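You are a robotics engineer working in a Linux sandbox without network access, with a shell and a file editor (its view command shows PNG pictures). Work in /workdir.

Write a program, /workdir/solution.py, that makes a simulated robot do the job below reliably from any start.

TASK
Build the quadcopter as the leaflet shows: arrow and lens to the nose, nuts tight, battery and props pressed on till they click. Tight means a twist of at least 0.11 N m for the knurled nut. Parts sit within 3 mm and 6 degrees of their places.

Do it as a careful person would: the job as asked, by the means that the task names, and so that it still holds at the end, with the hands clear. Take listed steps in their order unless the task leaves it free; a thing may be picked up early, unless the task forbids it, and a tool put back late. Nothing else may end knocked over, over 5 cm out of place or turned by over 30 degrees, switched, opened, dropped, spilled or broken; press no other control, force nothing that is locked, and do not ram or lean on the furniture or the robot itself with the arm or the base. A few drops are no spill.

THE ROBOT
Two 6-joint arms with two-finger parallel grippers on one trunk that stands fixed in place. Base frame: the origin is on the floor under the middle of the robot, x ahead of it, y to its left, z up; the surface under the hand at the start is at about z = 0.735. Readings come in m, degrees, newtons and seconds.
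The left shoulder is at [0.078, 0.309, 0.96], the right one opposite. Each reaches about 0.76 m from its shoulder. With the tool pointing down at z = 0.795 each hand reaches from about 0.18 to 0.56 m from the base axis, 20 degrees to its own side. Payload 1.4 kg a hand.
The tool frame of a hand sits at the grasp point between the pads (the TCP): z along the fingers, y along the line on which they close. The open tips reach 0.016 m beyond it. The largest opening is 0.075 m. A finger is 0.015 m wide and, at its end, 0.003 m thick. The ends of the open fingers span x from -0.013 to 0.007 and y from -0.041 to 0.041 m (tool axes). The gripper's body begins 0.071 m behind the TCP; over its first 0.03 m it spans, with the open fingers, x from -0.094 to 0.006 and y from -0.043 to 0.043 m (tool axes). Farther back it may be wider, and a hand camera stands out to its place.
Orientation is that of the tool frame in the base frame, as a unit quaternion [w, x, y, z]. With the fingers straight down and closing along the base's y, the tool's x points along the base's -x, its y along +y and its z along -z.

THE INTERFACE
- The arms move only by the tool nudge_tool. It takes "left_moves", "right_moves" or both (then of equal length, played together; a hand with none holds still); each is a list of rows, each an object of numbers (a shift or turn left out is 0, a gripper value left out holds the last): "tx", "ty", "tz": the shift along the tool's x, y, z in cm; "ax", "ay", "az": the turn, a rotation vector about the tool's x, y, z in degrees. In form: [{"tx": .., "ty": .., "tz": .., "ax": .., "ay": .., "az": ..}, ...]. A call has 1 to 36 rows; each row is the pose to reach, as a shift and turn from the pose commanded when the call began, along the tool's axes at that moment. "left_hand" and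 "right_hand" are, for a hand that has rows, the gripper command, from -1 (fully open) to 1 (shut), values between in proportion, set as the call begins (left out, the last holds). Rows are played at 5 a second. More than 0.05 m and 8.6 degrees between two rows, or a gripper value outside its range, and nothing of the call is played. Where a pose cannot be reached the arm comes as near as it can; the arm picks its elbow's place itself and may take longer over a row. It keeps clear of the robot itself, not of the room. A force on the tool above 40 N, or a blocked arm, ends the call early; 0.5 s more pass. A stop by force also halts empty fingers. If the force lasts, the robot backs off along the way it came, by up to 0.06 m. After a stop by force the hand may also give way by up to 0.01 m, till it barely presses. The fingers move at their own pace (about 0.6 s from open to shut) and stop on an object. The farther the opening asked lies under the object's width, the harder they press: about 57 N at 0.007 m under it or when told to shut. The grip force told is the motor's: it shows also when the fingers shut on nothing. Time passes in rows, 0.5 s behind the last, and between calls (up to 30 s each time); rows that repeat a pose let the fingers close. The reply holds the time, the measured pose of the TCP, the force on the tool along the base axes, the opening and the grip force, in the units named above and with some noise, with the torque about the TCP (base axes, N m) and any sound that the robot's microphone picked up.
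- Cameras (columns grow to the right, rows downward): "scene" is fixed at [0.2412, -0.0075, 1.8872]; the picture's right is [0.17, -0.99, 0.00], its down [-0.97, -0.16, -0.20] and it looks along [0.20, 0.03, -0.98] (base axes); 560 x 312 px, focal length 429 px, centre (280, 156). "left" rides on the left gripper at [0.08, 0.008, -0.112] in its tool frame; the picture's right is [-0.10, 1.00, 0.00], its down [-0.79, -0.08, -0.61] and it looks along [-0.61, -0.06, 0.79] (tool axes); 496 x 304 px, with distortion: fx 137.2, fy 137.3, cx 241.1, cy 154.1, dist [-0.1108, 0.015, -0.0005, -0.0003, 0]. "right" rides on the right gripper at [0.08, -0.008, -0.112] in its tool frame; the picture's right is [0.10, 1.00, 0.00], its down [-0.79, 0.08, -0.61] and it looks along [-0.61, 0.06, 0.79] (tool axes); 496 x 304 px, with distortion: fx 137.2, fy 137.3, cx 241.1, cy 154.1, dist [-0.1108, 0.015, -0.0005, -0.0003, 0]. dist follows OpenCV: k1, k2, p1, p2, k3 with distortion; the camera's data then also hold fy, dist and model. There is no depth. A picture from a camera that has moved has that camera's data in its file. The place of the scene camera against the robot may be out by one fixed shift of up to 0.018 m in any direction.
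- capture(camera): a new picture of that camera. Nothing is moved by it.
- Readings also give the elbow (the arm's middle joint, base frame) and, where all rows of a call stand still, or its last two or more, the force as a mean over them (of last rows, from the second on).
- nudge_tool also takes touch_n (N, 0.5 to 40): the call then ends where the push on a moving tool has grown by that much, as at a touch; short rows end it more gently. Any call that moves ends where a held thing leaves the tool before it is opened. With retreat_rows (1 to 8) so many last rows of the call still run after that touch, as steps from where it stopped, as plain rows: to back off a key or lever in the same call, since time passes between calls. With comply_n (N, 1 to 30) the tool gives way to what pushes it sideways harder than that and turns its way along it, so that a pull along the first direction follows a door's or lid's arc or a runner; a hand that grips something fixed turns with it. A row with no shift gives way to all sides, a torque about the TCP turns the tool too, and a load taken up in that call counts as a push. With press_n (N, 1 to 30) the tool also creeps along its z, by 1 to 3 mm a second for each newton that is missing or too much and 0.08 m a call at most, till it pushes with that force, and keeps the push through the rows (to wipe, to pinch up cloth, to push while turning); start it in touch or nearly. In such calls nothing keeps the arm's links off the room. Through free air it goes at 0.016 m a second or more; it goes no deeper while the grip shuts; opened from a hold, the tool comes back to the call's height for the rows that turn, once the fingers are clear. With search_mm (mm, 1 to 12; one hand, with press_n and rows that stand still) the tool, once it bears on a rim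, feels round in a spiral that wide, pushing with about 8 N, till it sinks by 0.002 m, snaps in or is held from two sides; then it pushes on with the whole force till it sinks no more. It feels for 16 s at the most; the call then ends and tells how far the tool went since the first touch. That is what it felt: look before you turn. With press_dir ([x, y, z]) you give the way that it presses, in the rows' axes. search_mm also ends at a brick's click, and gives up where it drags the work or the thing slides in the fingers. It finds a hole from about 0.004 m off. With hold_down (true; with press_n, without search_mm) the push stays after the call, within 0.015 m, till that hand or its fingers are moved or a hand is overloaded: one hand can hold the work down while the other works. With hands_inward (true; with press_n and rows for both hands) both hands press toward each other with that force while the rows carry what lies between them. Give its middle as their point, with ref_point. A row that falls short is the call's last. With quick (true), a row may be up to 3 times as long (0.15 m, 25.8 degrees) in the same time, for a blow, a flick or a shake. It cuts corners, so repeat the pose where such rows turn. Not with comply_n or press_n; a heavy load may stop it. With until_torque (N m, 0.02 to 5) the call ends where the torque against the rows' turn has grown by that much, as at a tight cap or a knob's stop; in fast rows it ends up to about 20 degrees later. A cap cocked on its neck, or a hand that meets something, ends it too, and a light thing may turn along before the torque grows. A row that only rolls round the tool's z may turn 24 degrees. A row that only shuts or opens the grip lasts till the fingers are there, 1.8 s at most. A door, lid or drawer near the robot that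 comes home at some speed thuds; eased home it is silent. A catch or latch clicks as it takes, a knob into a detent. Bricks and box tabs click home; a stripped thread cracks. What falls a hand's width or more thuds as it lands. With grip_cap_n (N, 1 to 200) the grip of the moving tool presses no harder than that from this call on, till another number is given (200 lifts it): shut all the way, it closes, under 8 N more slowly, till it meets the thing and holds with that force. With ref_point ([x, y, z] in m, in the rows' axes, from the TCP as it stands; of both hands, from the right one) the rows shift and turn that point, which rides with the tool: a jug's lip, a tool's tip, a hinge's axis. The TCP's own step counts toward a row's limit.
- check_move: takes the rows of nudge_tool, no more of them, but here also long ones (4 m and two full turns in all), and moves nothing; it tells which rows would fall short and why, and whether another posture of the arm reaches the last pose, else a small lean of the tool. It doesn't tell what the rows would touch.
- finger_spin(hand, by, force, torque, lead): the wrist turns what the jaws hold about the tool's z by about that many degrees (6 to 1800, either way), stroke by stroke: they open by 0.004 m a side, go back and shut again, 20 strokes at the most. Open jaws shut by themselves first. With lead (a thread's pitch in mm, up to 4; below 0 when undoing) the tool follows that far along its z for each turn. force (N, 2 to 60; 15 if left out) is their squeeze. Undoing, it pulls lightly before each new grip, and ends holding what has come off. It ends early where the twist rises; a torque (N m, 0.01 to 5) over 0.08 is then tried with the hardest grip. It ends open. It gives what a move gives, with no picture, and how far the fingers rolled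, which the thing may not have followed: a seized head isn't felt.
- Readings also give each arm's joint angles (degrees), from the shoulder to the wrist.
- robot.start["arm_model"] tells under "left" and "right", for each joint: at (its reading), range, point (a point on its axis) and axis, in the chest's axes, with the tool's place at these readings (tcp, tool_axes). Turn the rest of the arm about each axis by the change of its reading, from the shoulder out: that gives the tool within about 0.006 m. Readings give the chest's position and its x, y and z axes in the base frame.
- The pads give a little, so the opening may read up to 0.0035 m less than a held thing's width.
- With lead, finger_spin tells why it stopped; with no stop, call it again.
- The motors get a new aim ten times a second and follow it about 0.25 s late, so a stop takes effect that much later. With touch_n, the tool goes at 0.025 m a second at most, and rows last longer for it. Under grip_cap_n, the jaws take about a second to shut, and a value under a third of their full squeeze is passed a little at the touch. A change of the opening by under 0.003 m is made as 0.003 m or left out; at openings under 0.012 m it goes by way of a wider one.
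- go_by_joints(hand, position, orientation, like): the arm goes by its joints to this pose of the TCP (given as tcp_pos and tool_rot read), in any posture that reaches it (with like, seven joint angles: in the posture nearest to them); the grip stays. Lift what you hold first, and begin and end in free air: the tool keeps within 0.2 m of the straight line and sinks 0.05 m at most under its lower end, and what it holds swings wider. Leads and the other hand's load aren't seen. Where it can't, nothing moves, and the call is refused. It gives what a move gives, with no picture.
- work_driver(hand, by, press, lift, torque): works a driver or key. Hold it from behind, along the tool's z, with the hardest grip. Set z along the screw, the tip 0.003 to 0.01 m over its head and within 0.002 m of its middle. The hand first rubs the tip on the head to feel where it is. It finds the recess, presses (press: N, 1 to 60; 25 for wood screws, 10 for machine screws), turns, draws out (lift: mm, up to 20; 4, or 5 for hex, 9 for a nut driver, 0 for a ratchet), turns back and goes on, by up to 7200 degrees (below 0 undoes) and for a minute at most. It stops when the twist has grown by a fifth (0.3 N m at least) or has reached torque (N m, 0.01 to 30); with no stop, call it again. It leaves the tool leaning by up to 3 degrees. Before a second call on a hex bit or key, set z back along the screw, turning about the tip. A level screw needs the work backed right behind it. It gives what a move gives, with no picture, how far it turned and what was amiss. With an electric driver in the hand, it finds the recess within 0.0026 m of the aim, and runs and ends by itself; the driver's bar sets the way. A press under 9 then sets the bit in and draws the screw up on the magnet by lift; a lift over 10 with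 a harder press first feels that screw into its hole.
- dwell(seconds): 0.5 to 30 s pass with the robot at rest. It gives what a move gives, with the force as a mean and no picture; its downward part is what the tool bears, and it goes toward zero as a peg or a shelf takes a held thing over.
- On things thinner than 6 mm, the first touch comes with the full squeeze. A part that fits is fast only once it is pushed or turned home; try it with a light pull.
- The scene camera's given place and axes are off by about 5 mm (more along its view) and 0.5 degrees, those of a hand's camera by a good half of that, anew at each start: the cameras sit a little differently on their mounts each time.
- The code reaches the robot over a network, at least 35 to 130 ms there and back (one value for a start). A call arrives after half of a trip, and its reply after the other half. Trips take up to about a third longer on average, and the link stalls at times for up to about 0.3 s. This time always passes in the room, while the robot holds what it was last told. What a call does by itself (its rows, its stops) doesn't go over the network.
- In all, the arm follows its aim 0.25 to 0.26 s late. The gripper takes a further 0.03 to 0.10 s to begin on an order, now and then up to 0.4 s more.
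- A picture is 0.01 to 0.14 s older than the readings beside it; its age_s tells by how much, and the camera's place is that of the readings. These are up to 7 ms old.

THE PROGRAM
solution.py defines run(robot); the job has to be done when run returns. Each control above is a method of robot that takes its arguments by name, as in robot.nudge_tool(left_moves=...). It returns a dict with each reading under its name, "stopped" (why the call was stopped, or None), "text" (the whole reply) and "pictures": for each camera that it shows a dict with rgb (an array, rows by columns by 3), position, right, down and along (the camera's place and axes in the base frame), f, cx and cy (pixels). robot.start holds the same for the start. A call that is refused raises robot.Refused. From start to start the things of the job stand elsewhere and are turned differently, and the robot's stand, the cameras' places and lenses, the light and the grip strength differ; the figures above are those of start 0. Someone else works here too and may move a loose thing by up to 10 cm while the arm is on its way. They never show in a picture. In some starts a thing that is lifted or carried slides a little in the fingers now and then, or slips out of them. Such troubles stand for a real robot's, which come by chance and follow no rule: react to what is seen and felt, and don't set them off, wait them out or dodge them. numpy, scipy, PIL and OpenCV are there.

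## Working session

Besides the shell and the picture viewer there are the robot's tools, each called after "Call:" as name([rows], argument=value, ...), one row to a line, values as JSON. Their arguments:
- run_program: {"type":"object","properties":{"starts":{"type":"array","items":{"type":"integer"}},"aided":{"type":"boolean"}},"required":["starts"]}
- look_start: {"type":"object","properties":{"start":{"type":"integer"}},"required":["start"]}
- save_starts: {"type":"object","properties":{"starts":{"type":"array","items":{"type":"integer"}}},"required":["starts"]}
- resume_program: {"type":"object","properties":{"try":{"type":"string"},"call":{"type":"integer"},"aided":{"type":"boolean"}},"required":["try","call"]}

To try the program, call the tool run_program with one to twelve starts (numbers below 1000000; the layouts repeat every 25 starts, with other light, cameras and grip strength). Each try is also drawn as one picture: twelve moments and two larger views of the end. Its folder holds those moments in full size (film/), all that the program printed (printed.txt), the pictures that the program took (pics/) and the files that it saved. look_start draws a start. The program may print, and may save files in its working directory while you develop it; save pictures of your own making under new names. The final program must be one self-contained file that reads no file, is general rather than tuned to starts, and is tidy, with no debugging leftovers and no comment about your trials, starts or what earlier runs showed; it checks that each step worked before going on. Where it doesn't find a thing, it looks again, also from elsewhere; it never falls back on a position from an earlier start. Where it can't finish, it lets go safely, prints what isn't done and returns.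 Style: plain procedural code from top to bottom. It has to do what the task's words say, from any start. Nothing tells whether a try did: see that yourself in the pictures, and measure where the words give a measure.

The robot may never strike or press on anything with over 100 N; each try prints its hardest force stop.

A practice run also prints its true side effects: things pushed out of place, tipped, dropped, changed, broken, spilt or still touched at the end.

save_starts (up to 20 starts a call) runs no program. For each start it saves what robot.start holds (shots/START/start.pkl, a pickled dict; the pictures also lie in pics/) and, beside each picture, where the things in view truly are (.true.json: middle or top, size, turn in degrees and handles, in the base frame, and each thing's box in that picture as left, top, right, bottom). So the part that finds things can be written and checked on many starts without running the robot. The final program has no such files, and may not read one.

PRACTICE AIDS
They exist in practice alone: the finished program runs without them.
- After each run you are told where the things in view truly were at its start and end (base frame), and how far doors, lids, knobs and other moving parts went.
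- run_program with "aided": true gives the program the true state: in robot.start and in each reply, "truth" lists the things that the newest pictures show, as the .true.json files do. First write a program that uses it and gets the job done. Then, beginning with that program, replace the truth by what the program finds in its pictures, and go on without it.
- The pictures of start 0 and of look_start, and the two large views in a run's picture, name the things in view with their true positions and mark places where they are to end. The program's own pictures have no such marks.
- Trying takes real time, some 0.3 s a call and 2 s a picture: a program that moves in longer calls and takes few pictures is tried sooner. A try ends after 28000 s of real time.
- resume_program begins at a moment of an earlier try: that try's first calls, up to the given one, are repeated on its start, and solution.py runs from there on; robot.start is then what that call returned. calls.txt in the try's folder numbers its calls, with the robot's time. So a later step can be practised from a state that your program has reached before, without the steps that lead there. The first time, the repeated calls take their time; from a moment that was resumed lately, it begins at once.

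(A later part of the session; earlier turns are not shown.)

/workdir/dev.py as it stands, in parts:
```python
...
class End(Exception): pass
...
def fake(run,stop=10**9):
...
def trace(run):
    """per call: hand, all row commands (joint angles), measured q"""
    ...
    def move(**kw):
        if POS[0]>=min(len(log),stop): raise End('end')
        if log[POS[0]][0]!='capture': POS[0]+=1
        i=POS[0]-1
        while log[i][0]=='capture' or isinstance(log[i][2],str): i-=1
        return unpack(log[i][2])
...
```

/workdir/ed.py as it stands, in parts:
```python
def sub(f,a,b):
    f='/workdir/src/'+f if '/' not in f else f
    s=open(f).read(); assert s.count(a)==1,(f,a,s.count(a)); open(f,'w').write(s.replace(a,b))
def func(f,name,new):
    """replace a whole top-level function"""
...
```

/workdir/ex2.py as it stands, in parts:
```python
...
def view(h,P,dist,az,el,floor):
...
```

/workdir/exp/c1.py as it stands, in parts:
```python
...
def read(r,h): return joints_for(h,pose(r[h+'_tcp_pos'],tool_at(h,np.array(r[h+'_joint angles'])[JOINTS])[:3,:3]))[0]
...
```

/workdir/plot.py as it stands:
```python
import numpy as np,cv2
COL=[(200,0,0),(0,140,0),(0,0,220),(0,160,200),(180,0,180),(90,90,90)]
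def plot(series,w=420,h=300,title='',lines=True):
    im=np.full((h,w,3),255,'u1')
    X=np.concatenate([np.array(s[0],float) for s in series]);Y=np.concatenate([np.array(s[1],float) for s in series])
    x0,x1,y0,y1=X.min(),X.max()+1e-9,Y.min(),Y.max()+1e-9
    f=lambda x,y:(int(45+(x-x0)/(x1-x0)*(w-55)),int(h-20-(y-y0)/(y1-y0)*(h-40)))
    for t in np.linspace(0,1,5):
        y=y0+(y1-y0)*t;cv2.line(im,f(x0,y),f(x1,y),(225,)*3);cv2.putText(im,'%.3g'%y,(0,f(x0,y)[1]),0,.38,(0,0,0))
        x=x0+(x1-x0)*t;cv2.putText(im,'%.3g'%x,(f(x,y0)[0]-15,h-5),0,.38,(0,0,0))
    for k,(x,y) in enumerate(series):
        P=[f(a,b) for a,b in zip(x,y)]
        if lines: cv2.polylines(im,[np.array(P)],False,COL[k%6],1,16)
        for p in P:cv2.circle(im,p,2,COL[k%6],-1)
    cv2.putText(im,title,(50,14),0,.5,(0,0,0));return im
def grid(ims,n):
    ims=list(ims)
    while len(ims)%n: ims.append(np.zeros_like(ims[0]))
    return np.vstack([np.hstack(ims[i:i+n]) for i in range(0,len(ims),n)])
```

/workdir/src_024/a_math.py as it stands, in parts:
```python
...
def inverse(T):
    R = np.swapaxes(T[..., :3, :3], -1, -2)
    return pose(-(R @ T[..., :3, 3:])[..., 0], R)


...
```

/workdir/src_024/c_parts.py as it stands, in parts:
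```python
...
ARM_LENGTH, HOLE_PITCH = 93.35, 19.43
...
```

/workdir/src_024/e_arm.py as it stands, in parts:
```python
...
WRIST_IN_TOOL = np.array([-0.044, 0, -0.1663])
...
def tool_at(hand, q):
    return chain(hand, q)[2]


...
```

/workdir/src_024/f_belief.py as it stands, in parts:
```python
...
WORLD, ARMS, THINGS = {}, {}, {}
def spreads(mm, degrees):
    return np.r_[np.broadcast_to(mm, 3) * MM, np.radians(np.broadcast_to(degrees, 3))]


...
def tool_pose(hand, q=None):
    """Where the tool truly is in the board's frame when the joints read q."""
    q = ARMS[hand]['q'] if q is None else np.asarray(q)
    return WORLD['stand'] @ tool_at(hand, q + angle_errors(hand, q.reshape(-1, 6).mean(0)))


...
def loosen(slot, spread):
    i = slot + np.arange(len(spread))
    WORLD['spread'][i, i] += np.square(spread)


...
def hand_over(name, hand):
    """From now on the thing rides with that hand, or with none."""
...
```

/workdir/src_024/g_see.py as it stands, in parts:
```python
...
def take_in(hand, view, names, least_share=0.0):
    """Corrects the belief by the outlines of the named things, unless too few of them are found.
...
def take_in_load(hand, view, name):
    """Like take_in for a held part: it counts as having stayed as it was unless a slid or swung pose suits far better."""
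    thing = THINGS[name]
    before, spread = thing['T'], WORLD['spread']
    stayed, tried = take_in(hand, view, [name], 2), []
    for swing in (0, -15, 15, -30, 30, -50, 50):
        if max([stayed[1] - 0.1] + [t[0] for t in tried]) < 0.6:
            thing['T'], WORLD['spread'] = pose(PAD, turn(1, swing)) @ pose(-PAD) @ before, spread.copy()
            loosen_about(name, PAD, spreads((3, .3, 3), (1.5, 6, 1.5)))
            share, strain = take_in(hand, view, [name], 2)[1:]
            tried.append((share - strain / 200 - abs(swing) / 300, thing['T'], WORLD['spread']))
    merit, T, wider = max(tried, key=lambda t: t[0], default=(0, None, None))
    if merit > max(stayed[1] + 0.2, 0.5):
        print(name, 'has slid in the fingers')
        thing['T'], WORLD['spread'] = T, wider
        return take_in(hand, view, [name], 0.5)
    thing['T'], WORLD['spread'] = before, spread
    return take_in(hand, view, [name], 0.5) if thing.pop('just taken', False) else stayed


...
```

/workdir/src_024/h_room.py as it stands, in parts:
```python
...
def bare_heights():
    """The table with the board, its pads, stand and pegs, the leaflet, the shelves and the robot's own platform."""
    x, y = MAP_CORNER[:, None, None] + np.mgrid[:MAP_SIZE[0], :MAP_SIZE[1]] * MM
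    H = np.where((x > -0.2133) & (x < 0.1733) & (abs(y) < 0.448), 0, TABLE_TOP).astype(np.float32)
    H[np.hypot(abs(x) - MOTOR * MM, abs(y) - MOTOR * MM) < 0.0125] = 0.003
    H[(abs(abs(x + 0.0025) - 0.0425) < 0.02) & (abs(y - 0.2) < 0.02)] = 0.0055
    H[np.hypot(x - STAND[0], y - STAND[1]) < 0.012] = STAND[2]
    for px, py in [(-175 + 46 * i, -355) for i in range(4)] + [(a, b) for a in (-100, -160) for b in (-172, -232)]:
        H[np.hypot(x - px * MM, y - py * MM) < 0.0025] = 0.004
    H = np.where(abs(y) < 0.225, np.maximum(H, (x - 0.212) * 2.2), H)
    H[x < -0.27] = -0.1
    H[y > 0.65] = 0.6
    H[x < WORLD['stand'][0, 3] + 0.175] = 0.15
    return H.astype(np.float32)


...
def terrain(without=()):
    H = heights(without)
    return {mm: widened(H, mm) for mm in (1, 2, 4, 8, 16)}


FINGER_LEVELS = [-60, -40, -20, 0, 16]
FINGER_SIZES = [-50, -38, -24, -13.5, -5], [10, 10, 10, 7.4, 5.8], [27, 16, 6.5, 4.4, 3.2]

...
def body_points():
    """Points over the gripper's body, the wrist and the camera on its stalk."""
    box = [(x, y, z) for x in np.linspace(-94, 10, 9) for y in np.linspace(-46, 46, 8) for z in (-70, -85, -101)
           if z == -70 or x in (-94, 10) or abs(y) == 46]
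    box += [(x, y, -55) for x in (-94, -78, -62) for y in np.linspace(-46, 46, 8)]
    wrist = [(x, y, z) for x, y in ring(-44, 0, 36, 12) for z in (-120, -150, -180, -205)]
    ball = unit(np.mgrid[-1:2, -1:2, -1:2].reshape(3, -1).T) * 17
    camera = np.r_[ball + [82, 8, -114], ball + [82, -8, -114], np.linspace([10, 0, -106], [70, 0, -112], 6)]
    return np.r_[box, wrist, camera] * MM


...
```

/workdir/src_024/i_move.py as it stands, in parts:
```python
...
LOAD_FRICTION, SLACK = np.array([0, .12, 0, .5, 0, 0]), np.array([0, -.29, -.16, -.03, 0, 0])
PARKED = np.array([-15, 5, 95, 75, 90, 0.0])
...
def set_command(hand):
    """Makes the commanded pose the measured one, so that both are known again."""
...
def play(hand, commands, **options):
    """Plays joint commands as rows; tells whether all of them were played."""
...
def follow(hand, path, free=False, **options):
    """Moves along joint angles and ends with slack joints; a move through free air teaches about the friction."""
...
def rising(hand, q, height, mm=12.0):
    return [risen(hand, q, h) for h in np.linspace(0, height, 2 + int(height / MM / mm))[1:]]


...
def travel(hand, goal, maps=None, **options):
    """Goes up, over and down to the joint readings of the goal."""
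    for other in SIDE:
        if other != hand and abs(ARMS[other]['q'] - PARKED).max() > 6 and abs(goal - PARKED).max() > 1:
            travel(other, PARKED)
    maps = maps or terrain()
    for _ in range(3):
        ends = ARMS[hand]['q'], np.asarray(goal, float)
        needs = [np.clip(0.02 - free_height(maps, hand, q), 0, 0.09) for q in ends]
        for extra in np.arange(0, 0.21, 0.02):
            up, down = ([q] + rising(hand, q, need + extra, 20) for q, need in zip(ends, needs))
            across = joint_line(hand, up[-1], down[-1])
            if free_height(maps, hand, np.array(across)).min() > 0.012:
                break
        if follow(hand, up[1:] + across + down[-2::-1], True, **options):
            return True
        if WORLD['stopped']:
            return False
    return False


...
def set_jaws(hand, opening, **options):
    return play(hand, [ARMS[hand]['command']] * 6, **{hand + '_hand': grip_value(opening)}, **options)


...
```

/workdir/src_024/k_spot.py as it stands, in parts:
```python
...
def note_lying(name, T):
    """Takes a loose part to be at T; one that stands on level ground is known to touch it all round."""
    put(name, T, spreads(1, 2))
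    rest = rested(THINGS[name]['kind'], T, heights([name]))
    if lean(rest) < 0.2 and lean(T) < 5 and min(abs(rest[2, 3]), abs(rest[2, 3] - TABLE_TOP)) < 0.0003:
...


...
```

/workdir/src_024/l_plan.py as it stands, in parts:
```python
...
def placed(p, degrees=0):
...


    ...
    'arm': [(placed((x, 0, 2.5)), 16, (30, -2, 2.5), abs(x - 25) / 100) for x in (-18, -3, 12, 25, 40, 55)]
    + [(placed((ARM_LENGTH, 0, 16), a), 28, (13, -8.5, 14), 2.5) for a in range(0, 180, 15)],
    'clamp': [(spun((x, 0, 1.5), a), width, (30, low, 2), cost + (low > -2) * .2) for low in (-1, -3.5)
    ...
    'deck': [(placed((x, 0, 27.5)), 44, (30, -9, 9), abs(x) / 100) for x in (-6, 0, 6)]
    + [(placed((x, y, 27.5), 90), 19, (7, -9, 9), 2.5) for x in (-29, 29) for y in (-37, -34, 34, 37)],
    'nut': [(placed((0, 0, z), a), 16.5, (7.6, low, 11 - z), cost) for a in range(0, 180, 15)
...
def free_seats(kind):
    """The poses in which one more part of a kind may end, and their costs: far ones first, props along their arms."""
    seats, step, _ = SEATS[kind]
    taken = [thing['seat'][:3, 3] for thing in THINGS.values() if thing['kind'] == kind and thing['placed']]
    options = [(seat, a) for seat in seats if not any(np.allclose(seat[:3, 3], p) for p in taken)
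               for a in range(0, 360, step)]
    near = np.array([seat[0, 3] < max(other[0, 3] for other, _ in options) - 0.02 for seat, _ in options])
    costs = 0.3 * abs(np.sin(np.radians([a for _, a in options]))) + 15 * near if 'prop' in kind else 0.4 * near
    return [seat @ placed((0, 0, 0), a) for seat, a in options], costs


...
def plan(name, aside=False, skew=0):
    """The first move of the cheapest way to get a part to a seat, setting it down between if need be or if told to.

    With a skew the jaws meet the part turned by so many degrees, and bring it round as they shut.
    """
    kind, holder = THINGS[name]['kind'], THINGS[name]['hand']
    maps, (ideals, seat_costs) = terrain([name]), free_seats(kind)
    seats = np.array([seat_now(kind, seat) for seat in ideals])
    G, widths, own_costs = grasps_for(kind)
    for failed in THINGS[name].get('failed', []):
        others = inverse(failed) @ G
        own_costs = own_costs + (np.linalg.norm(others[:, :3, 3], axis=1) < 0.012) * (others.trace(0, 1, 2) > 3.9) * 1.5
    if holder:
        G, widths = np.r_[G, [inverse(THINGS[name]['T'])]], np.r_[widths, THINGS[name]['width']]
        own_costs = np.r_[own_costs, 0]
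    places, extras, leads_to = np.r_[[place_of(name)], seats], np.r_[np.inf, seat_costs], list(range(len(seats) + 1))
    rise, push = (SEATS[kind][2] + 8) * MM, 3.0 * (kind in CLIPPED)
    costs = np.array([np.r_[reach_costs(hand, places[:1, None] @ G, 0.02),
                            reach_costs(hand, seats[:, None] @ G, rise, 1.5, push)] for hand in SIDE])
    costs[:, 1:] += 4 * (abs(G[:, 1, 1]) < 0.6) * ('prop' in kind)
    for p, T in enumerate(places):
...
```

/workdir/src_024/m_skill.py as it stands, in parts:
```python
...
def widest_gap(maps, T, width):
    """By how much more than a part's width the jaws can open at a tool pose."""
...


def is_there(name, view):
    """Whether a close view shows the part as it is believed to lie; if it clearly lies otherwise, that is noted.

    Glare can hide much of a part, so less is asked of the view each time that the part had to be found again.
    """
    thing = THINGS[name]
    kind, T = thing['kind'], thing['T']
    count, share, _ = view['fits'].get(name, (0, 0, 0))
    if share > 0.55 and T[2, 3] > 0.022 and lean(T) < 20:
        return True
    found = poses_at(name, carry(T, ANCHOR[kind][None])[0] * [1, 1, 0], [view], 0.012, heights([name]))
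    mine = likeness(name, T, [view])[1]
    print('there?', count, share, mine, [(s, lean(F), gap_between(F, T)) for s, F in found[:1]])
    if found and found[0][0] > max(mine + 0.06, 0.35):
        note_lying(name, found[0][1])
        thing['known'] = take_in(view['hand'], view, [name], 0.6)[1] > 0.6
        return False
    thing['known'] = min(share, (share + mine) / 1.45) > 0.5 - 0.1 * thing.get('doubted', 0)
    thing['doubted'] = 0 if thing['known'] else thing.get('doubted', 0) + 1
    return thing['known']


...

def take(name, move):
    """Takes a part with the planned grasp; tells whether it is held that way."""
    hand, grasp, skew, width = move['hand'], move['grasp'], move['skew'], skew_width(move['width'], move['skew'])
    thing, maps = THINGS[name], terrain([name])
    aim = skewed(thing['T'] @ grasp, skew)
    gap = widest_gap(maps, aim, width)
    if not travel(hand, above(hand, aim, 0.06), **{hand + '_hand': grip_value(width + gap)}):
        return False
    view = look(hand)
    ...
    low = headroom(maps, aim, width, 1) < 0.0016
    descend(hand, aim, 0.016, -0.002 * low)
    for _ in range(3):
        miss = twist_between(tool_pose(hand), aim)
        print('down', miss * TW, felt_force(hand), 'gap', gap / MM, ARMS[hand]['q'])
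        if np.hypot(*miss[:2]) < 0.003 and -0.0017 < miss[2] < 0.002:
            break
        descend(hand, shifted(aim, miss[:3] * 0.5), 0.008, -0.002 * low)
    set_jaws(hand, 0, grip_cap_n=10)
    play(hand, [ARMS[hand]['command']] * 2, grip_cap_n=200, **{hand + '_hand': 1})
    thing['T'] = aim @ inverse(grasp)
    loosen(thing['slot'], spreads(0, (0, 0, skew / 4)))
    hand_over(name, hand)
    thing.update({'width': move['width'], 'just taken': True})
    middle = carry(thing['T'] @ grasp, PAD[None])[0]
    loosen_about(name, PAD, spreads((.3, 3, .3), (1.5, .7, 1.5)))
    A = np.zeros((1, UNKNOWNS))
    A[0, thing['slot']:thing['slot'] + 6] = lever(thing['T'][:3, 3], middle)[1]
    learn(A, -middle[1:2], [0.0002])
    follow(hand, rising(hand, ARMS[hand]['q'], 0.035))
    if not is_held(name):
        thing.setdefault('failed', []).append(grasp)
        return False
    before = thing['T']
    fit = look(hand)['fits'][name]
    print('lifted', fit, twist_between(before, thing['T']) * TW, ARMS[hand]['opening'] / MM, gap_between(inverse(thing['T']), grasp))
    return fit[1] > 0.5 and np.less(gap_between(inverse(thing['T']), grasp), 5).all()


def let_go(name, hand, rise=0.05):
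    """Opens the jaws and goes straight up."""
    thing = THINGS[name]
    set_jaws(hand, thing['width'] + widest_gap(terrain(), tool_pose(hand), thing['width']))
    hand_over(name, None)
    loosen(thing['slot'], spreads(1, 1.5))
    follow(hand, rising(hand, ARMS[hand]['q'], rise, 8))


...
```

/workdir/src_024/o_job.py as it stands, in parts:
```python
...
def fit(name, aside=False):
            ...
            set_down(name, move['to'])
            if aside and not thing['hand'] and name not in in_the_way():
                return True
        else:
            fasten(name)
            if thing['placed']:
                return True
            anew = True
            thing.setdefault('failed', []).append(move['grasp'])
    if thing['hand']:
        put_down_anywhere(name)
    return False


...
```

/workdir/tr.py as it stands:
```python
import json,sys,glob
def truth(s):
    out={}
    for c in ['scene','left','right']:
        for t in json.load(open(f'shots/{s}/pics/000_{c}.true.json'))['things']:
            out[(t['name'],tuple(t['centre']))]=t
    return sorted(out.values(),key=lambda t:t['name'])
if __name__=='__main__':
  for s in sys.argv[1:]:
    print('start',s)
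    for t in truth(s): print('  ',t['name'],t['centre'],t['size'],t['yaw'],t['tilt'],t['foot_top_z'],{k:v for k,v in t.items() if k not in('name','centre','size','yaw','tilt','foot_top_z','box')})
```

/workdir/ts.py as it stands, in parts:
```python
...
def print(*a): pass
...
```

View /workdir/runs/024_start116/film.png

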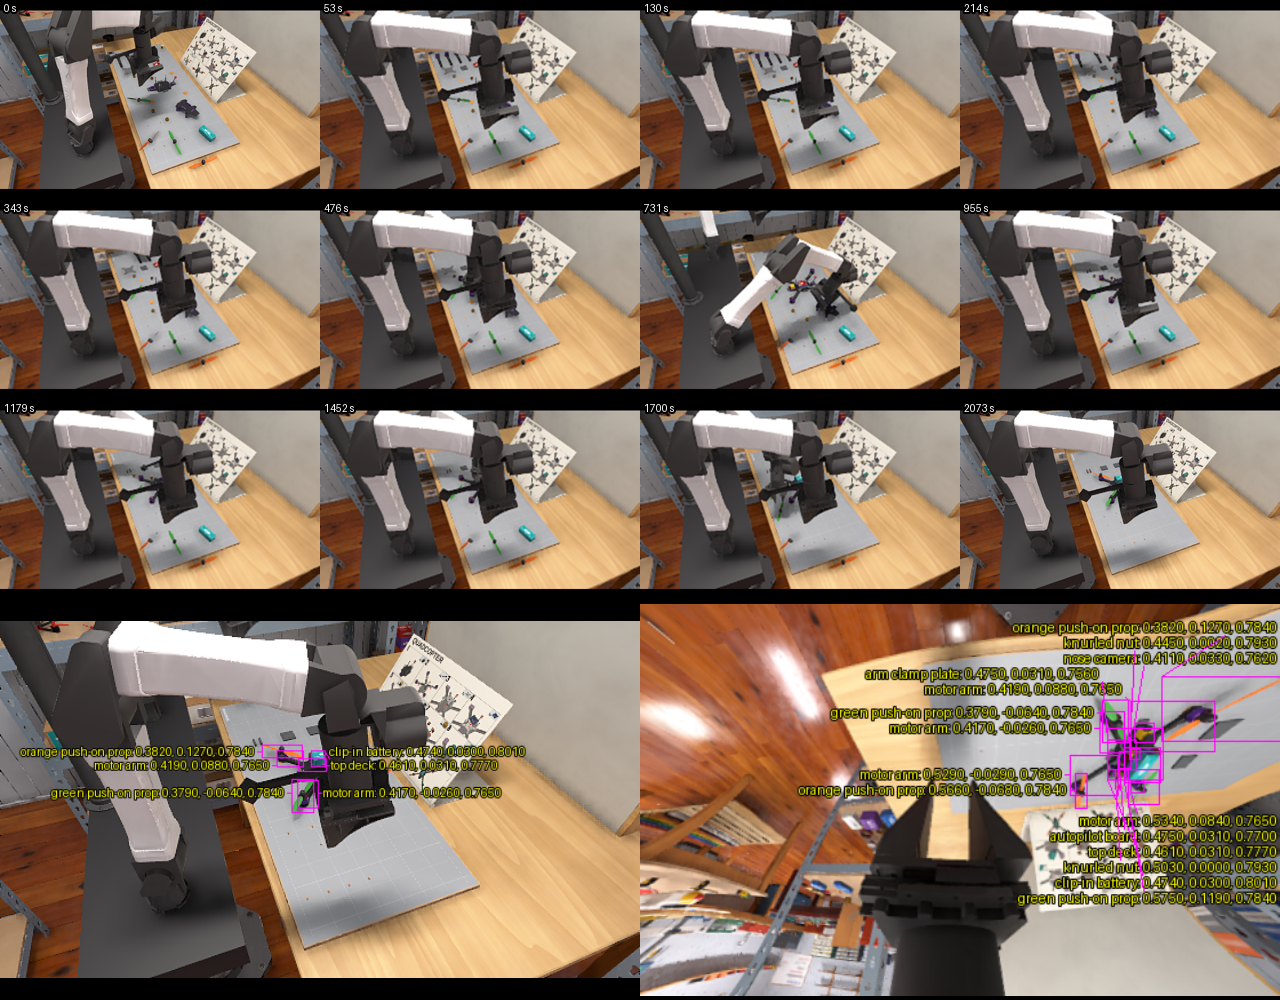

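```bash
cd /workdir; grep -n "^def \|^class " dev.py; sed -n '/^def trace/,/^def /p' dev.py; cat td.py
```

```text
5:def show(fn,im): cv2.imwrite(fn,np.ascontiguousarray(im[:,:,::-1]))
6:def zoom(view,P,size,n=480,pts=(),g=.6):
17:def outline(view,scene=None):
20:def over(view,P=None,size=.12,n=480,scene=None,text=''):
29:def unpack(r):
34:class Refused(Exception): pass
35:class End(Exception): pass
37:def fake(run,stop=10**9):
49:def pics(run,calls,crop=(0,304,100,400),k=1.5,fn='v/a.png',per=4):
58:def replay(run,stop):
66:def rerun(run,stop=10**9,patch=''):
75:def trace(run):
87:def ck(run,n):
89:def why(n):
100:def base_of(run):
103:def recheck(run,stop,patch='',n=None,current=False):
111:def look(hand):
119:def tile(ims,per=4,fn='v/a.png'):
124:def fake_loose(run,stop):
def trace(run):
    """per call: hand, all row commands (joint angles), measured q"""
    r=fake(run);cmd={};out={}
    for i,(n,k,rep) in enumerate(r.log):
        if isinstance(rep,str) or n=='capture': continue
        for h in SIDE:
            if n=='go_by_joints' and k['hand']==h:
                w,x,y,z=k['orientation'];cmd[h]=pose(k['position'],Rotation.from_quat([x,y,z,w]).as_matrix())
            if n=='nudge_tool' and h+'_moves' in k and h in cmd:
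                Ts=np.array([cmd[h]@pose(np.array([m['tx'],m['ty'],m['tz']])/100,Rotation.from_rotvec([m['ax'],m['ay'],m['az']],degrees=True).as_matrix()) for m in k[h+'_moves']])
                cmd[h]=Ts[-1];out[i+1]=(h,joints_for(h,Ts),read_angles(h,rep),rep)
    return out
def ck(run,n):
exec(open("dev.py").read())
import tr,re
MS=pickle.load(open('MS.pkl','rb'))
def load(run):
    robot=fake(run);begin_belief(robot.start);begin_arms(robot);find_board();return survey()
RUNS=['010_start0','010_start21']+['011_start%d'%i for i in range(1,13)]
NAME={'arm':'motor arm','clamp':'arm clamp plate','driver':'motor driver board','camera':'nose camera','autopilot':'autopilot board','deck':'top deck','nut':'knurled nut','battery':'clip-in battery','green prop':'green push-on prop','orange prop':'orange push-on prop'}
def true_parts(s):
    F=np.r_[MS[s%25][:2],.747];out=[]
    for s2 in (s%25,s%25+25):
        if s2>29: continue
        for t in tr.truth(s2):
            k=[k for k in NAME if NAME[k]==t['name']]
            c=np.array(t['centre'])-F
            if k and not any(o[0]==k[0] and np.linalg.norm(o[1]-c)<.01 for o in out): out.append((k[0],c,t['yaw']+90*(k[0] in('autopilot','camera','deck','battery')),t['tilt']))
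    return out
def compare(kind,T,parts):
    c=carry(T,SHAPES[kind]['middle'][None])[0]
    ps=[p for p in parts if p[0]==kind]
    if not ps: return '--'
    p=min(ps,key=lambda p:np.linalg.norm(p[1]-c))
    if np.linalg.norm(p[1]-c)>.03: return '--'
    sym={'nut':1,'driver':90,'clamp':90,'battery':180,'green prop':180,'orange prop':180}.get(kind,360)
    return 'd=%s yaw %.0f tilt %.0f/%d'%(np.round((c-p[1])*1e3,1),(heading(T[:3,0])-p[2]+sym/2)%sym-sym/2,lean(T),p[3])
```

```bash
cd /workdir; cat > /tmp/j3.py <<'E'
exec(open('/workdir/dev.py').read())
import collections
B=collections.defaultdict(list)
for run in ['024_start121','024_start120','024_start108','024_start117']:
    t=trace(run)
    for n,(h,C,q,rep) in t.items():
        if rep['stopped'] or len(C)<4: continue
        if abs(C[-1]-C[-2]).max()<1e-6:
            B[int(C[-1,2]//5*5)].append(q-C[-1])
for k in sorted(B):
    a=np.array(B[k]);print(k,len(a),np.median(a,0).round(2),np.percentile(a[:,2],[10,90]).round(2))
t=trace('024_start121')
for n in range(1247,1275):
    if n in t:
        h,C,q,rep=t[n];print(n,h,len(C),C[0].round(1),C[-1].round(1),(q-C[-1]).round(1))
E
python3 /tmp/j3.py
```

```text
15 14 [ 0.    0.12  0.5   0.    0.03 -0.09] [-0.95  2.51]
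20 8 [ 0.03  0.22 -0.56 -0.03 -0.06 -0.03] [-6.38  1.8 ]
25 1 [-0.23  0.36  1.59 -0.03  0.28 -0.12] [1.59 1.59]
30 20 [ 0.    0.11  0.39  0.17  0.13 -0.08] [-2.74  1.14]
35 31 [-0.09  0.23  0.13  0.07 -0.05 -0.09] [-1.11  1.5 ]
40 57 [ 0.01  0.13  0.29  0.11 -0.04  0.09] [-0.87  1.39]
45 71 [ 0.09  0.06  0.48 -0.05  0.01  0.02] [0.03 1.22]
50 121 [ 0.03  0.06  0.31  0.01  0.03 -0.04] [-0.23  1.12]
55 67 [ 0.03  0.07  0.38 -0.07  0.01  0.05] [-0.12  1.06]
60 119 [ 0.05  0.01  0.43 -0.09  0.06  0.09] [0.02 0.98]
65 113 [-0.    0.07  0.21  0.09 -0.    0.04] [-0.24  0.91]
70 210 [-0.01  0.07  0.13  0.09  0.   -0.02] [-0.18  0.63]
75 74 [ 0.02  0.1   0.25 -0.04  0.   -0.  ] [-0.25  0.61]
80 81 [ 0.08  0.2   0.3   0.07 -0.03  0.09] [-0.01  0.53]
85 68 [ 0.05  0.21  0.12  0.08  0.01 -0.01] [-0.21  0.34]
90 70 [ 0.03  0.08  0.1   0.06 -0.   -0.02] [-0.27  0.51]
95 39 [ 0.01  0.05  0.22  0.03 -0.06 -0.04] [0.   0.68]
100 51 [0.01 0.04 0.24 0.09 0.01 0.1 ] [-0.13  0.59]
105 19 [ 0.09  0.    0.34 -0.07  0.08  0.05] [-0.17  0.74]
110 30 [-0.05  0.08  0.21  0.04  0.01  0.02] [-0.02  0.75]
115 8 [ 0.05 -0.06  0.13  0.12 -0.04 -0.02] [-0.35  0.28]
120 14 [-0.02 -0.04  0.25 -0.    0.08  0.01] [-0.11  0.4 ]
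125 16 [-0.04 -0.12  0.51  0.04  0.07  0.23] [0.12 0.91]
130 2 [-0.13 -0.41  0.68 -0.37 -0.13  0.05] [0.64 0.72]
140 5 [ 0.03 -0.08  0.03  0.18 -0.09 -0.03] [-0.    0.54]
1248 left 9 [23.4 76.4 44.4 -7.1 97.9  6.3] [23.4 76.4 44.4 -4.4 95.8  4.3] [ 0.2 -1.   2.3 -1.2 -0.   0.4]
1249 left 9 [23.5 76.4 46.  -8.7 98.   5.9] [23.5 76.4 46.  -6.  95.9  3.9] [ 0.1 -1.1  2.  -1.4 -0.1  0.4]
1250 left 9 [ 23.5  76.3  47.3 -10.   95.9   3.9] [23.5 76.3 47.3 -7.3 95.9  3.9] [ 0.1 -1.1  2.4 -0.7  0.1  0.4]
1251 left 8 [23.5 72.9 49.  -7.3 95.9  4. ] [23.5 74.1 49.  -7.3 95.9  4. ] [ 0.1 -0.5  1.6 -1.4  0.1  0.3]
1252 left 9 [ 23.5  74.1  49.9 -13.5  95.9   4. ] [ 23.5  74.1  49.9 -10.8  95.9   4. ] [ 0.1 -0.7  2.4 -1.1  0.1  0.4]
1253 left 9 [ 23.5  74.1  51.6 -16.   95.9   5.6] [ 23.5  74.1  51.6 -13.3  95.9   3.6] [ 0.1 -0.7  2.5 -1.2  0.1  0.4]
1254 left 9 [ 23.5  74.1  53.4 -18.7  95.9   3.7] [ 23.5  74.1  53.4 -16.   95.9   3.7] [ 0.1 -0.8  2.  -0.7  0.1  0.3]
1255 left 9 [ 23.5  74.1  54.7 -21.   95.9   3.7] [ 23.5  74.1  54.7 -18.2  95.9   3.7] [ 0.1 -0.9  1.7 -1.3  0.1  0.3]
1256 left 13 [ 23.5  74.8  55.7 -18.7  95.9   3.7] [ 23.5  74.9  55.7 -18.7  95.9   3.7] [ 0.1 -1.7  1.3 -0.6  0.1  0.3]
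1257 left 12 [ 23.5  74.9  56.3 -18.7  95.9   3.7] [ 23.5  75.   56.3 -18.7  95.9   3.7] [ 0.1 -1.8  0.8 -0.7  0.   0.3]
1258 left 3 [ 23.9  75.3  57.  -17.9  95.9   3.8] [ 24.3  75.6  57.6 -17.1  95.9   4. ] [-0.5 -3.   0.9 -3.7  0.1 -0.3]
1259 left 3 [ 23.5  75.3  57.6 -17.2  95.9   4. ] [ 22.8  75.1  57.6 -17.3  95.9   4. ] [ 0.6 -2.4  0.6 -3.3  0.2 -0.1]
1260 left 3 [ 23.6  75.1  57.6 -17.4  95.9   4. ] [ 24.5  75.2  57.6 -17.5  95.9   4. ] [-0.6 -2.6  0.8 -3.3  0.3 -0.4]
1261 left 3 [ 23.5  75.1  57.6 -17.6  95.9   4. ] [ 22.6  75.1  57.6 -17.7  95.9   4. ] [ 0.9 -2.5  1.  -3.3  0.5 -0.3]
1262 left 3 [ 23.6  75.1  57.6 -17.8  95.9   4. ] [ 24.6  75.1  57.6 -18.   95.9   4. ] [-0.7 -2.5  1.1 -3.1  0.3 -0.4]
1263 left 3 [ 23.6  75.   57.6 -18.1  95.9   4. ] [ 22.5  75.   57.6 -18.2  95.9   4. ] [ 0.7 -2.4  1.1 -2.9 -0.1  0.2]
1264 left 3 [ 23.6  75.   57.6 -18.3  95.9   4. ] [ 24.7  75.   57.6 -18.4  95.9   4. ] [-0.9 -2.4  1.  -2.6  0.1 -0.3]
1265 left 3 [ 23.6  75.   57.6 -18.5  95.9   4. ] [ 22.4  75.   57.6 -18.6  95.9   4. ] [ 0.9 -2.3  0.7 -2.1  0.   0.1]
1266 left 3 [ 23.6  75.1  57.6 -18.7  95.9   4. ] [ 24.8  75.2  57.6 -18.8  95.9   4. ] [-0.9 -2.6  1.1 -2.3  0.3 -0.5]
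1267 left 3 [ 23.6  75.1  57.6 -18.9  95.9   4. ] [ 22.3  75.   57.6 -19.1  95.9   4. ] [ 1.  -2.3  0.8 -1.9  0.3  0.1]
1268 left 3 [ 23.6  75.1  57.6 -19.2  95.9   4. ] [ 24.9  75.2  57.6 -19.3  95.9   4. ] [-0.9 -2.8  1.4 -2.2  0.4 -0.6]
1269 left 3 [ 23.6  75.   57.6 -19.4  95.9   4. ] [ 22.3  74.9  57.6 -19.5  95.9   4. ] [ 0.9 -2.4  1.2 -1.8 -0.1  0.4]
1270 left 3 [ 23.6  74.9  57.6 -19.6  95.9   4. ] [ 24.9  74.9  57.6 -19.7  95.9   4. ] [-0.4 -2.5  1.3 -1.7  0.1 -0.5]
1271 left 3 [ 23.7  74.9  57.6 -19.8  95.9   4. ] [ 22.6  74.9  57.6 -19.9  95.9   4. ] [ 1.2 -2.4  1.2 -1.4 -0.1  0.7]
1272 left 3 [ 23.8  74.9  57.6 -20.   95.9   4. ] [ 25.   75.   57.6 -20.2  95.9   4. ] [-0.5 -2.4  1.1 -1.3 -0.   0.1]
1273 left 3 [ 23.8  75.   57.6 -20.3  95.9   4. ] [ 22.5  75.   57.6 -20.4  95.9   4. ] [ 1.1 -2.4  1.  -0.9  0.   0.7]
1274 left 3 [ 23.7  75.   57.6 -20.5  95.9   4. ] [ 24.9  75.1  57.6 -20.6  95.9   4. ] [-0.5 -2.6  1.2 -0.8  0.  -0.2]
```

```bash
cd /workdir; cat > /tmp/j3.py <<'E'
exec(open('/workdir/dev.py').read())
t=trace('024_start121');log=fake('024_start121').log
for n in range(1222,1249):
    if n in t:
        h,C,q,rep=t[n];print(n,h,len(C),'minJ3 %.1f'%C[:,2].min(),C[-1].round(1),(q-C[-1]).round(1),rep['stopped'],[l for l in rep['text'].splitlines() if not l.startswith(('left_','right_','time_s','chest','stops so','left joints','right joints'))])
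    else: print(n,log[n-1][0])
print()
for run in ['024_start121','024_start120','024_start108','024_start117','024_start114','024_start109']:
  t=trace(run);log=fake(run).log
  for n,(h,C,q,rep) in t.items():
    if C[:,2].min()<24 and not rep['stopped']:
        nxt=[k for k in range(n,n+4) if k in t and t[k][0]==h]
        print(run[-3:],n,'%.1f'%C[:,2].min(),'OOR' if 'out of reach' in rep['text'] else '',['%.1f@%.0f'%((t[k][2]-t[k][1][-1])[2],t[k][2][2]) for k in nxt],end=' | ')
E
python3 /tmp/j3.py | cut -c1-3500
```

```text
1222 right 9 minJ3 78.1 [ -7.9  52.9  78.4  33.8 119.8  61.1] [-0.3  0.1 -0.1 -0.   0.2  0.1] None []
1223 right 9 minJ3 78.9 [ -7.7  52.7  78.9  33.6 119.8  61.1] [-0.3 -0.1  0.4 -0.2  0.2  0.1] None []
1224 right 6 minJ3 78.9 [ -7.7  52.7  78.9  33.6 119.8  61.1] [-0.1 -0.1  0.5 -0.1  0.3  0. ] None []
1225 right 2 minJ3 78.9 [ -7.7  52.7  78.9  33.6 119.8  61.1] [-0.1 -0.1  0.4 -0.   0.3  0.1] None []
1226 right 7 minJ3 76.5 [ -7.8  48.7  77.1  39.1 119.8  61.1] [-0.1  0.3 -0.1  0.2  0.3  0.1] None []
1227 capture
1228 right 31 minJ3 55.5 [45.  57.9 63.  28.1 95.4  2.1] [ 0.1 -0.2  0.4 -0.1 -0.2 -0.3] None []
1229 right 10 minJ3 63.0 [44.9 60.4 64.5 24.1 95.4  2.1] [ 0.1  0.1 -0.  -0.1 -0.3 -0. ] None []
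1230 right 6 minJ3 64.5 [44.9 60.4 64.5 24.1 95.4  2.1] [ 0.1  0.   0.2 -0.4 -0.3  0. ] None []
1231 right 12 minJ3 59.3 [45.  55.2 59.9 33.4 95.4  2.1] [-0.   0.4  0.6 -0.1 -0.1 -0. ] None []
1232 capture
1233 right 24 minJ3 60.6 [-15.    4.7  94.8  75.   90.    0. ] [ 0.2  0.6 -1.1  0.5 -0.2  0.1] None []
1234 left 24 minJ3 95.0 [ 37.6  30.9 126.4 -28.7 128.   25.9] [ 0.8 -0.6  0.6  1.1  0.2  1. ] None []
1235 capture
1236 left 11 minJ3 125.5 [ 37.6  39.2 126.3 -36.9 128.   26. ] [ 0.7 -0.4  0.7 -0.1  0.2  0.8] None []
1237 capture
1238 left 9 minJ3 124.9 [ 37.6  43.7 125.6 -40.8 128.   26. ] [ 0.6 -0.5  0.8  0.5  0.3  0.8] None []
1239 left 9 minJ3 124.7 [ 37.2  43.8 125.5 -41.  127.9  25.7] [ 0.4 -0.2  0.9 -0.2 -0.2  0.7] None []
1240 left 6 minJ3 125.5 [ 37.2  43.8 125.5 -41.  127.9  25.7] [ 0.4 -0.3  0.9 -0.2 -0.2  0.7] None []
1241 left 2 minJ3 125.5 [ 37.2  43.8 125.5 -41.  127.9  25.7] [ 0.4 -0.3  0.9 -0.2 -0.3  0.6] None []
1242 left 7 minJ3 127.0 [ 37.5  35.9 127.  -34.5 127.9  26. ] [ 0.3  0.1  0.9  0.3 -0.2  0.4] None []
1243 capture
1244 left 25 minJ3 38.3 [23.4 75.1 41.3  2.  95.1  4.7] [ 0.  -1.1  3.3 -1.5 -0.3  0.3] None []
1245 capture
1246 left 8 minJ3 41.1 [23.4 77.  41.9 -0.4 95.4  4.9] [ 0.1 -1.4  3.1 -2.2 -0.   0.1] None []
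1247 capture
1248 left 9 minJ3 44.4 [23.4 76.4 44.4 -4.4 95.8  4.3] [ 0.2 -1.   2.3 -1.2 -0.   0.4] None []

121 1565 23.2  ['-5.9@17', '-0.2@17', '2.8@20', '-3.7@16'] | 121 1566 17.7  ['-0.2@17', '2.8@20', '-3.7@16', '-0.2@16'] | 121 1567 17.7  ['2.8@20', '-3.7@16', '-0.2@16', '1.5@18'] | 121 1568 19.8  ['-3.7@16', '-0.2@16', '1.5@18', '-0.4@17'] | 121 1569 16.5  ['-0.2@16', '1.5@18', '-0.4@17', '-1.2@16'] | 121 1570 16.5  ['1.5@18', '-0.4@17', '-1.2@16'] | 121 1571 17.4  ['-0.4@17', '-1.2@16', '1.6@18'] | 121 1572 17.4 OOR ['-1.2@16', '1.6@18', '4.4@22'] | 121 1574 16.2  ['1.6@18', '4.4@22', '1.5@23', '-2.3@21'] | 121 1575 17.1  ['4.4@22', '1.5@23', '-2.3@21', '-7.6@14'] | 121 1576 19.5  ['1.5@23', '-2.3@21', '-7.6@14'] | 121 1577 23.3  ['-2.3@21', '-7.6@14', '1.1@20'] | 121 1578 21.3  ['-7.6@14', '1.1@20', '-0.3@19'] | 121 1580 18.4  ['1.1@20', '-0.3@19', '1.0@20', '0.0@19'] | 121 1581 18.9  ['-0.3@19', '1.0@20', '0.0@19', '1.7@21'] | 121 1582 18.9  ['1.0@20', '0.0@19', '1.7@21', '0.1@20'] | 121 1583 19.2  ['0.0@19', '1.7@21', '0.1@20', '3.2@24'] | 121 1584 19.2  ['1.7@21', '0.1@20', '3.2@24', '1.2@24'] | 121 1585 20.3  ['0.1@20', '3.2@24', '1.2@24', '-0.4@23'] | 121 1586 20.3  ['3.2@24', '1.2@24', '-0.4@23', '-1.1@22'] | 121 1587 22.9  ['1.2@24', '-0.4@23', '-1.1@22', '-1.3@43'] | 121 1588 23.4  ['-0.4@23', '-1.1@22', '-1.3@43', '1.2@45'] | 121 1589 23.3  ['-1.1@22', '-1.3@43', '1.2@45', '0.2@45'] | 
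```

```bash
cd /workdir; cat > /tmp/j3.py <<'E'
exec(open('/workdir/dev.py').read())
for run in sys.argv[1:]:
  t=trace(run);log=fake(run).log
  for H in ('left','right'):
    out=[];acc=[]
    def flush(n):
        if acc: out.append('%d:%s'%(n,np.median(acc,0).round(1).tolist()));acc.clear()
    for n in range(1,len(log)+1):
        if log[n-1][0]=='go_by_joints' and log[n-1][1]['hand']==H and not (out and out[-1].startswith('G') and len(acc)<6): flush(n);out.append('G%d'%n)
        if n in t and t[n][0]==H:
            h,C,q,rep=t[n]
            if len(C)>3 and abs(C[-1]-C[-2]).max()<1e-6 and not rep['stopped']:
                A,B=tool_at(h,q),tool_at(h,C[-1]-SLACK)
                w=lambda T:T[:3,3]+T[:3,:3]@WRIST_IN_TOOL
                acc.append((w(A)-w(B))*1e3)
                if len(acc)>=25: flush(n)
    flush(n);print(run,H,' '.join(out)[:2600])
E
python3 /tmp/j3.py 024_start121 024_start116
```

```text
024_start121 left G1 93:[-0.7, -0.8, 1.6] 201:[-1.2, -0.3, 1.5] 328:[-0.1, -0.4, 0.9] 1253:[-2.2, -0.1, 1.7] 1350:[-1.2, -1.1, 6.2] G1351 1365:[9.9, -5.7, 30.8] G1365 1407:[15.0, -6.6, 41.2] G1407 1449:[15.4, -7.2, 42.5] G1449 1517:[0.6, -0.5, 1.8] 1526:[0.6, 0.6, 0.9] G1526 1677:[0.0, -0.8, 2.3]
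024_start121 right G2 78:[-0.0, -0.1, 0.6] 153:[-0.8, 0.5, 0.3] 187:[-1.0, 0.1, -2.7] 236:[-1.3, -0.0, 0.5] 269:[-0.7, -0.3, 0.5] 349:[-0.7, 0.3, 1.8] 384:[-0.5, 0.1, 1.8] 421:[-1.3, 0.0, 1.6] 469:[-0.7, -0.1, 2.5] G469 550:[-0.1, -0.3, 1.0] 577:[0.3, 0.2, -0.1] 605:[-0.0, 0.1, -0.6] 656:[-0.8, 1.3, 1.9] G656 926:[0.2, -0.4, 0.4] G926 1041:[-0.1, 0.2, 2.0] G1041 1177:[0.1, -0.8, -0.5] G1177 1215:[-1.0, -1.0, -4.2] 1552:[0.9, 0.3, 2.3] 1573:[0.2, 0.3, 8.1] G1573 1610:[0.2, -0.1, 2.9] 1653:[-0.1, 0.2, 0.6] 1677:[-0.5, 0.2, 0.2]
024_start116 left G1 76:[0.1, -0.1, 2.2] 103:[0.1, -0.4, 0.6] 141:[-0.0, 0.6, 1.7] 179:[-0.3, -0.6, 1.5] 208:[-0.2, -0.1, -0.5] 243:[-0.1, 0.2, 1.5] 282:[-0.5, -0.0, 1.6] 349:[-0.3, -0.8, 1.7] 385:[0.6, 0.3, 1.8] G385 456:[-0.0, -0.7, -0.7] G456 509:[0.1, -0.6, 1.2] G509 584:[0.0, -0.1, 1.0] G584 712:[0.1, -0.6, 1.8] 856:[-0.3, -0.2, 0.8]
024_start116 right G2 320:[-0.1, 0.4, 1.1] 412:[0.3, -0.5, 1.0] 651:[1.3, -0.8, 0.7] 759:[1.5, -1.4, 1.1] 818:[2.4, -0.6, 3.2] 856:[1.8, -0.9, 1.1]
```

```bash
cd /workdir; cat ed.py; cat > /tmp/e1.py <<'E'
exec(open('/workdir/ed.py').read())
# switching hands: a stop of one hand also resets the other's command
sub('i_move.py',"""            travel(other, PARKED)
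    maps""","""            travel(other, PARKED)
            set_command(hand)
    maps""")
sub('i_move.py','''    """Goes up, over and down to the joint readings of the goal."""''','''    """Goes up, over and down to the joint readings of the goal, once the other hand is parked.

    A stop of one hand also changes the other one's command, so a hand that has been resting sets it anew.
    """''')
# room
sub('h_room.py',"STAND[1]) < 0.012]","STAND[1]) < 0.0175]")
sub('h_room.py',"[27, 16, 6.5, 4.4, 3.2]","[27, 17.5, 6.5, 4.4, 3.2]")
sub('h_room.py',"""    wrist = [""","""    box += [(x, y, z) for x, z in ((-46, -36), (-56, -44)) for y in np.linspace(-30, 30, 7)]
    wrist = [""")
# held part
sub('g_see.py',"""            share, strain = take_in(hand, view, [name], 2)[1:]
            tried.append((share - strain""","""            count, share, strain = take_in(hand, view, [name], 2)
            share *= min(count / max(0.5 * stayed[0], 10), 1)
            tried.append((share - strain""")
sub('m_skill.py',"""        note_lying(name, found[0][1])
        thing['known'] = take_in(view['hand'], view, [name], 0.6)[1] > 0.6
        return False
""","""        spread = WORLD['spread'].copy()
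        note_lying(name, found[0][1])
        if take_in(view['hand'], view, [name], max(share - 0.1, 0.6))[1] >= max(share - 0.1, 0.6):
            return False
        thing['T'], WORLD['spread'] = T, spread
""")
sub('m_skill.py',"""    set_jaws(hand, 0, grip_cap_n=10)
    play(hand, [ARMS[hand]['command']] * 2, grip_cap_n=200, **{hand + '_hand': 1})
""","""    if miss[2] < -0.0047 or not grip(hand, move['width']):
        print('the fingers have met something beside', name)
        open_and_rise(hand, width + gap, 0.04)
        thing.setdefault('failed', []).append((grasp, move['width']))
        return False
""")
sub('m_skill.py',"thing.setdefault('failed', []).append(grasp)","thing.setdefault('failed', []).append((grasp, move['width']))")
sub('o_job.py',"thing.setdefault('failed', []).append(move['grasp'])","thing.setdefault('failed', []).append((move['grasp'], move['width']))")
sub('m_skill.py','''def take(name, move):''','''def grip(hand, width):
    """Shuts the jaws gently and then hard; tells whether they have come down to that width."""
    set_jaws(hand, 0, grip_cap_n=10)
    play(hand, [ARMS[hand]['command']] * 2, grip_cap_n=200, **{hand + '_hand': 1})
    if ARMS[hand]['opening'] > width + 0.0015:
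        set_jaws(hand, 0)
    return ARMS[hand]['opening'] < width + 0.0015


def open_and_rise(hand, opening, rise):
    """Opens the jaws, but not so far that they wedge between other things, and goes straight up."""
    set_jaws(hand, opening)
    if ARMS[hand]['opening'] < opening - 0.0015:
        print('the fingers are hemmed in')
        set_jaws(hand, ARMS[hand]['opening'] - 0.0008)
    follow(hand, rising(hand, ARMS[hand]['q'], rise, 8))


def take(name, move):''')
func('m_skill.py','let_go','''def let_go(name, hand, rise=0.05):
    thing, gap = THINGS[name], widest_gap(terrain(), tool_pose(hand), THINGS[name]['width'])
    hand_over(name, None)
    loosen(thing['slot'], spreads(1, 1.5))
    open_and_rise(hand, thing['width'] + gap, rise)
''')
sub('l_plan.py',"""    for failed in THINGS[name].get('failed', []):
        others = inverse(failed) @ G
        own_costs = own_costs + (np.linalg.norm(others[:, :3, 3], axis=1) < 0.012) * (others.trace(0, 1, 2) > 3.9) * 1.5
""","""    for failed, width in THINGS[name].get('failed', []):
        others = inverse(failed) @ G
        alike = (np.linalg.norm(others[:, :3, 3], axis=1) < 0.012) & (others.trace(0, 1, 2) > 3.9)
        own_costs = own_costs + 1.5 * alike + 0.4 * (widths == width)
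""")
sub('l_plan.py',"""    + [(placed((x, y, 27.5), 90), 19, (7, -9, 9), 2.5) for x in (-29, 29) for y in (-37, -34, 34, 37)],""",
"""    + [(placed((0, y, 34), 90), 27.8, (9, -4.3, 9), 2) for y in (-17.9, 17.9)]
    + [(placed((x, y, 27.5), 90), 19, (7, -9, 9), 6) for x in (-29, 29) for y in (-34, 34)],""")
sub('l_plan.py',"""    + [(placed((ARM_LENGTH, 0, 16), a), 28, (13, -8.5, 14), 2.5) for a in range(0, 180, 15)],""",
"""    + [(placed((ARM_LENGTH, 0, z), a), 28, (13, low, 14), cost) for a in range(0, 180, 15)
       for z, low, cost in ((16, -8.5, 2.5), (19.5, -8, 4))],""")
sub('l_plan.py',"""    costs = 0.3 * abs(np.sin(np.radians([a for _, a in options]))) + 15 * near if 'prop' in kind else 0.4 * near
    return""","""    costs = 0.3 * abs(np.sin(np.radians([a for _, a in options]))) * ('prop' in kind) + near * (0.4 if kind == 'nut' else 15)
    return""")
E
python3 /tmp/e1.py; ./mk.sh exp/full.py; ls found*.pkl; cat ts.py | head -30
```

```text
def sub(f,a,b):
    f='/workdir/src/'+f if '/' not in f else f
    s=open(f).read(); assert s.count(a)==1,(f,a,s.count(a)); open(f,'w').write(s.replace(a,b))
def func(f,name,new):
    """replace a whole top-level function"""
    import re
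    f='/workdir/src/'+f if '/' not in f else f
    s=open(f).read();m=re.search(r'^def %s\(.*?(?=^\S|\Z)'%name,s.replace('\n)','\n )'),re.S|re.M)
    i=s.index('def %s('%name);j=i+1
    m=re.search(r'\n\n\n(?=\S)',s[i:]);j=i+m.start()+1 if m else len(s)
    open(f,'w').write(s[:i]+new.strip('\n')+'\n'+s[j:] if new.strip() else s[:i]+s[j+2:])
found0.pkl
found1.pkl
found10.pkl
found11.pkl
found12.pkl
found2.pkl
found21.pkl
found3.pkl
found4.pkl
found5.pkl
found6.pkl
found7.pkl
found8.pkl
found9.pkl
# survey test: ts.py RUN... ; replays the pictures of the survey with the current code and compares with the truth
exec(open('td.py').read())
say=print
def print(*a): pass
def load2(run):
    robot=fake_loose(run,10**9);robot.note=note_reading;begin_belief(robot.start);WORLD.pop('bare',0);begin_arms(robot);assert find_board()
    views=[];log=robot.log;last=None
    for i in range(POS[0],len(log)):
        n,k,r=log[i]
        if n=='capture':
            h=k['camera'];views.append(digest(h,unpack(r)['pictures'][h]))
            if len(views)==16: break
        elif not isinstance(r,str): note_reading(r)
    return views
if __name__=='__main__':
  for run in sys.argv[2:]:
    s=int(run.split('start')[1]);t0=time.time();views=load2(run);find_parts(views);parts=true_parts(s)
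    pickle.dump((WORLD['stand'],{n:(t['T'],t['known']) for n,t in THINGS.items()},{h:a['errors'] for h,a in ARMS.items()}),open('found%d.pkl'%(s%25),'wb'))
    say('==',run,len(views),'%.0f s'%(time.time()-t0))
    for n,t in THINGS.items():
        if re.search(sys.argv[1],n):
            bv=best_views(views,t['T'][:3,3],3)
            say('  ',n,t['known'] and compare(t['kind'],t['T'],parts),'%.2f'%likeness(n,t['T'],bv)[1] if t['known'] else '',[round(float(hole_shows(v,t['T'])),2) for v in bv] if 'nut' in n else '')
```

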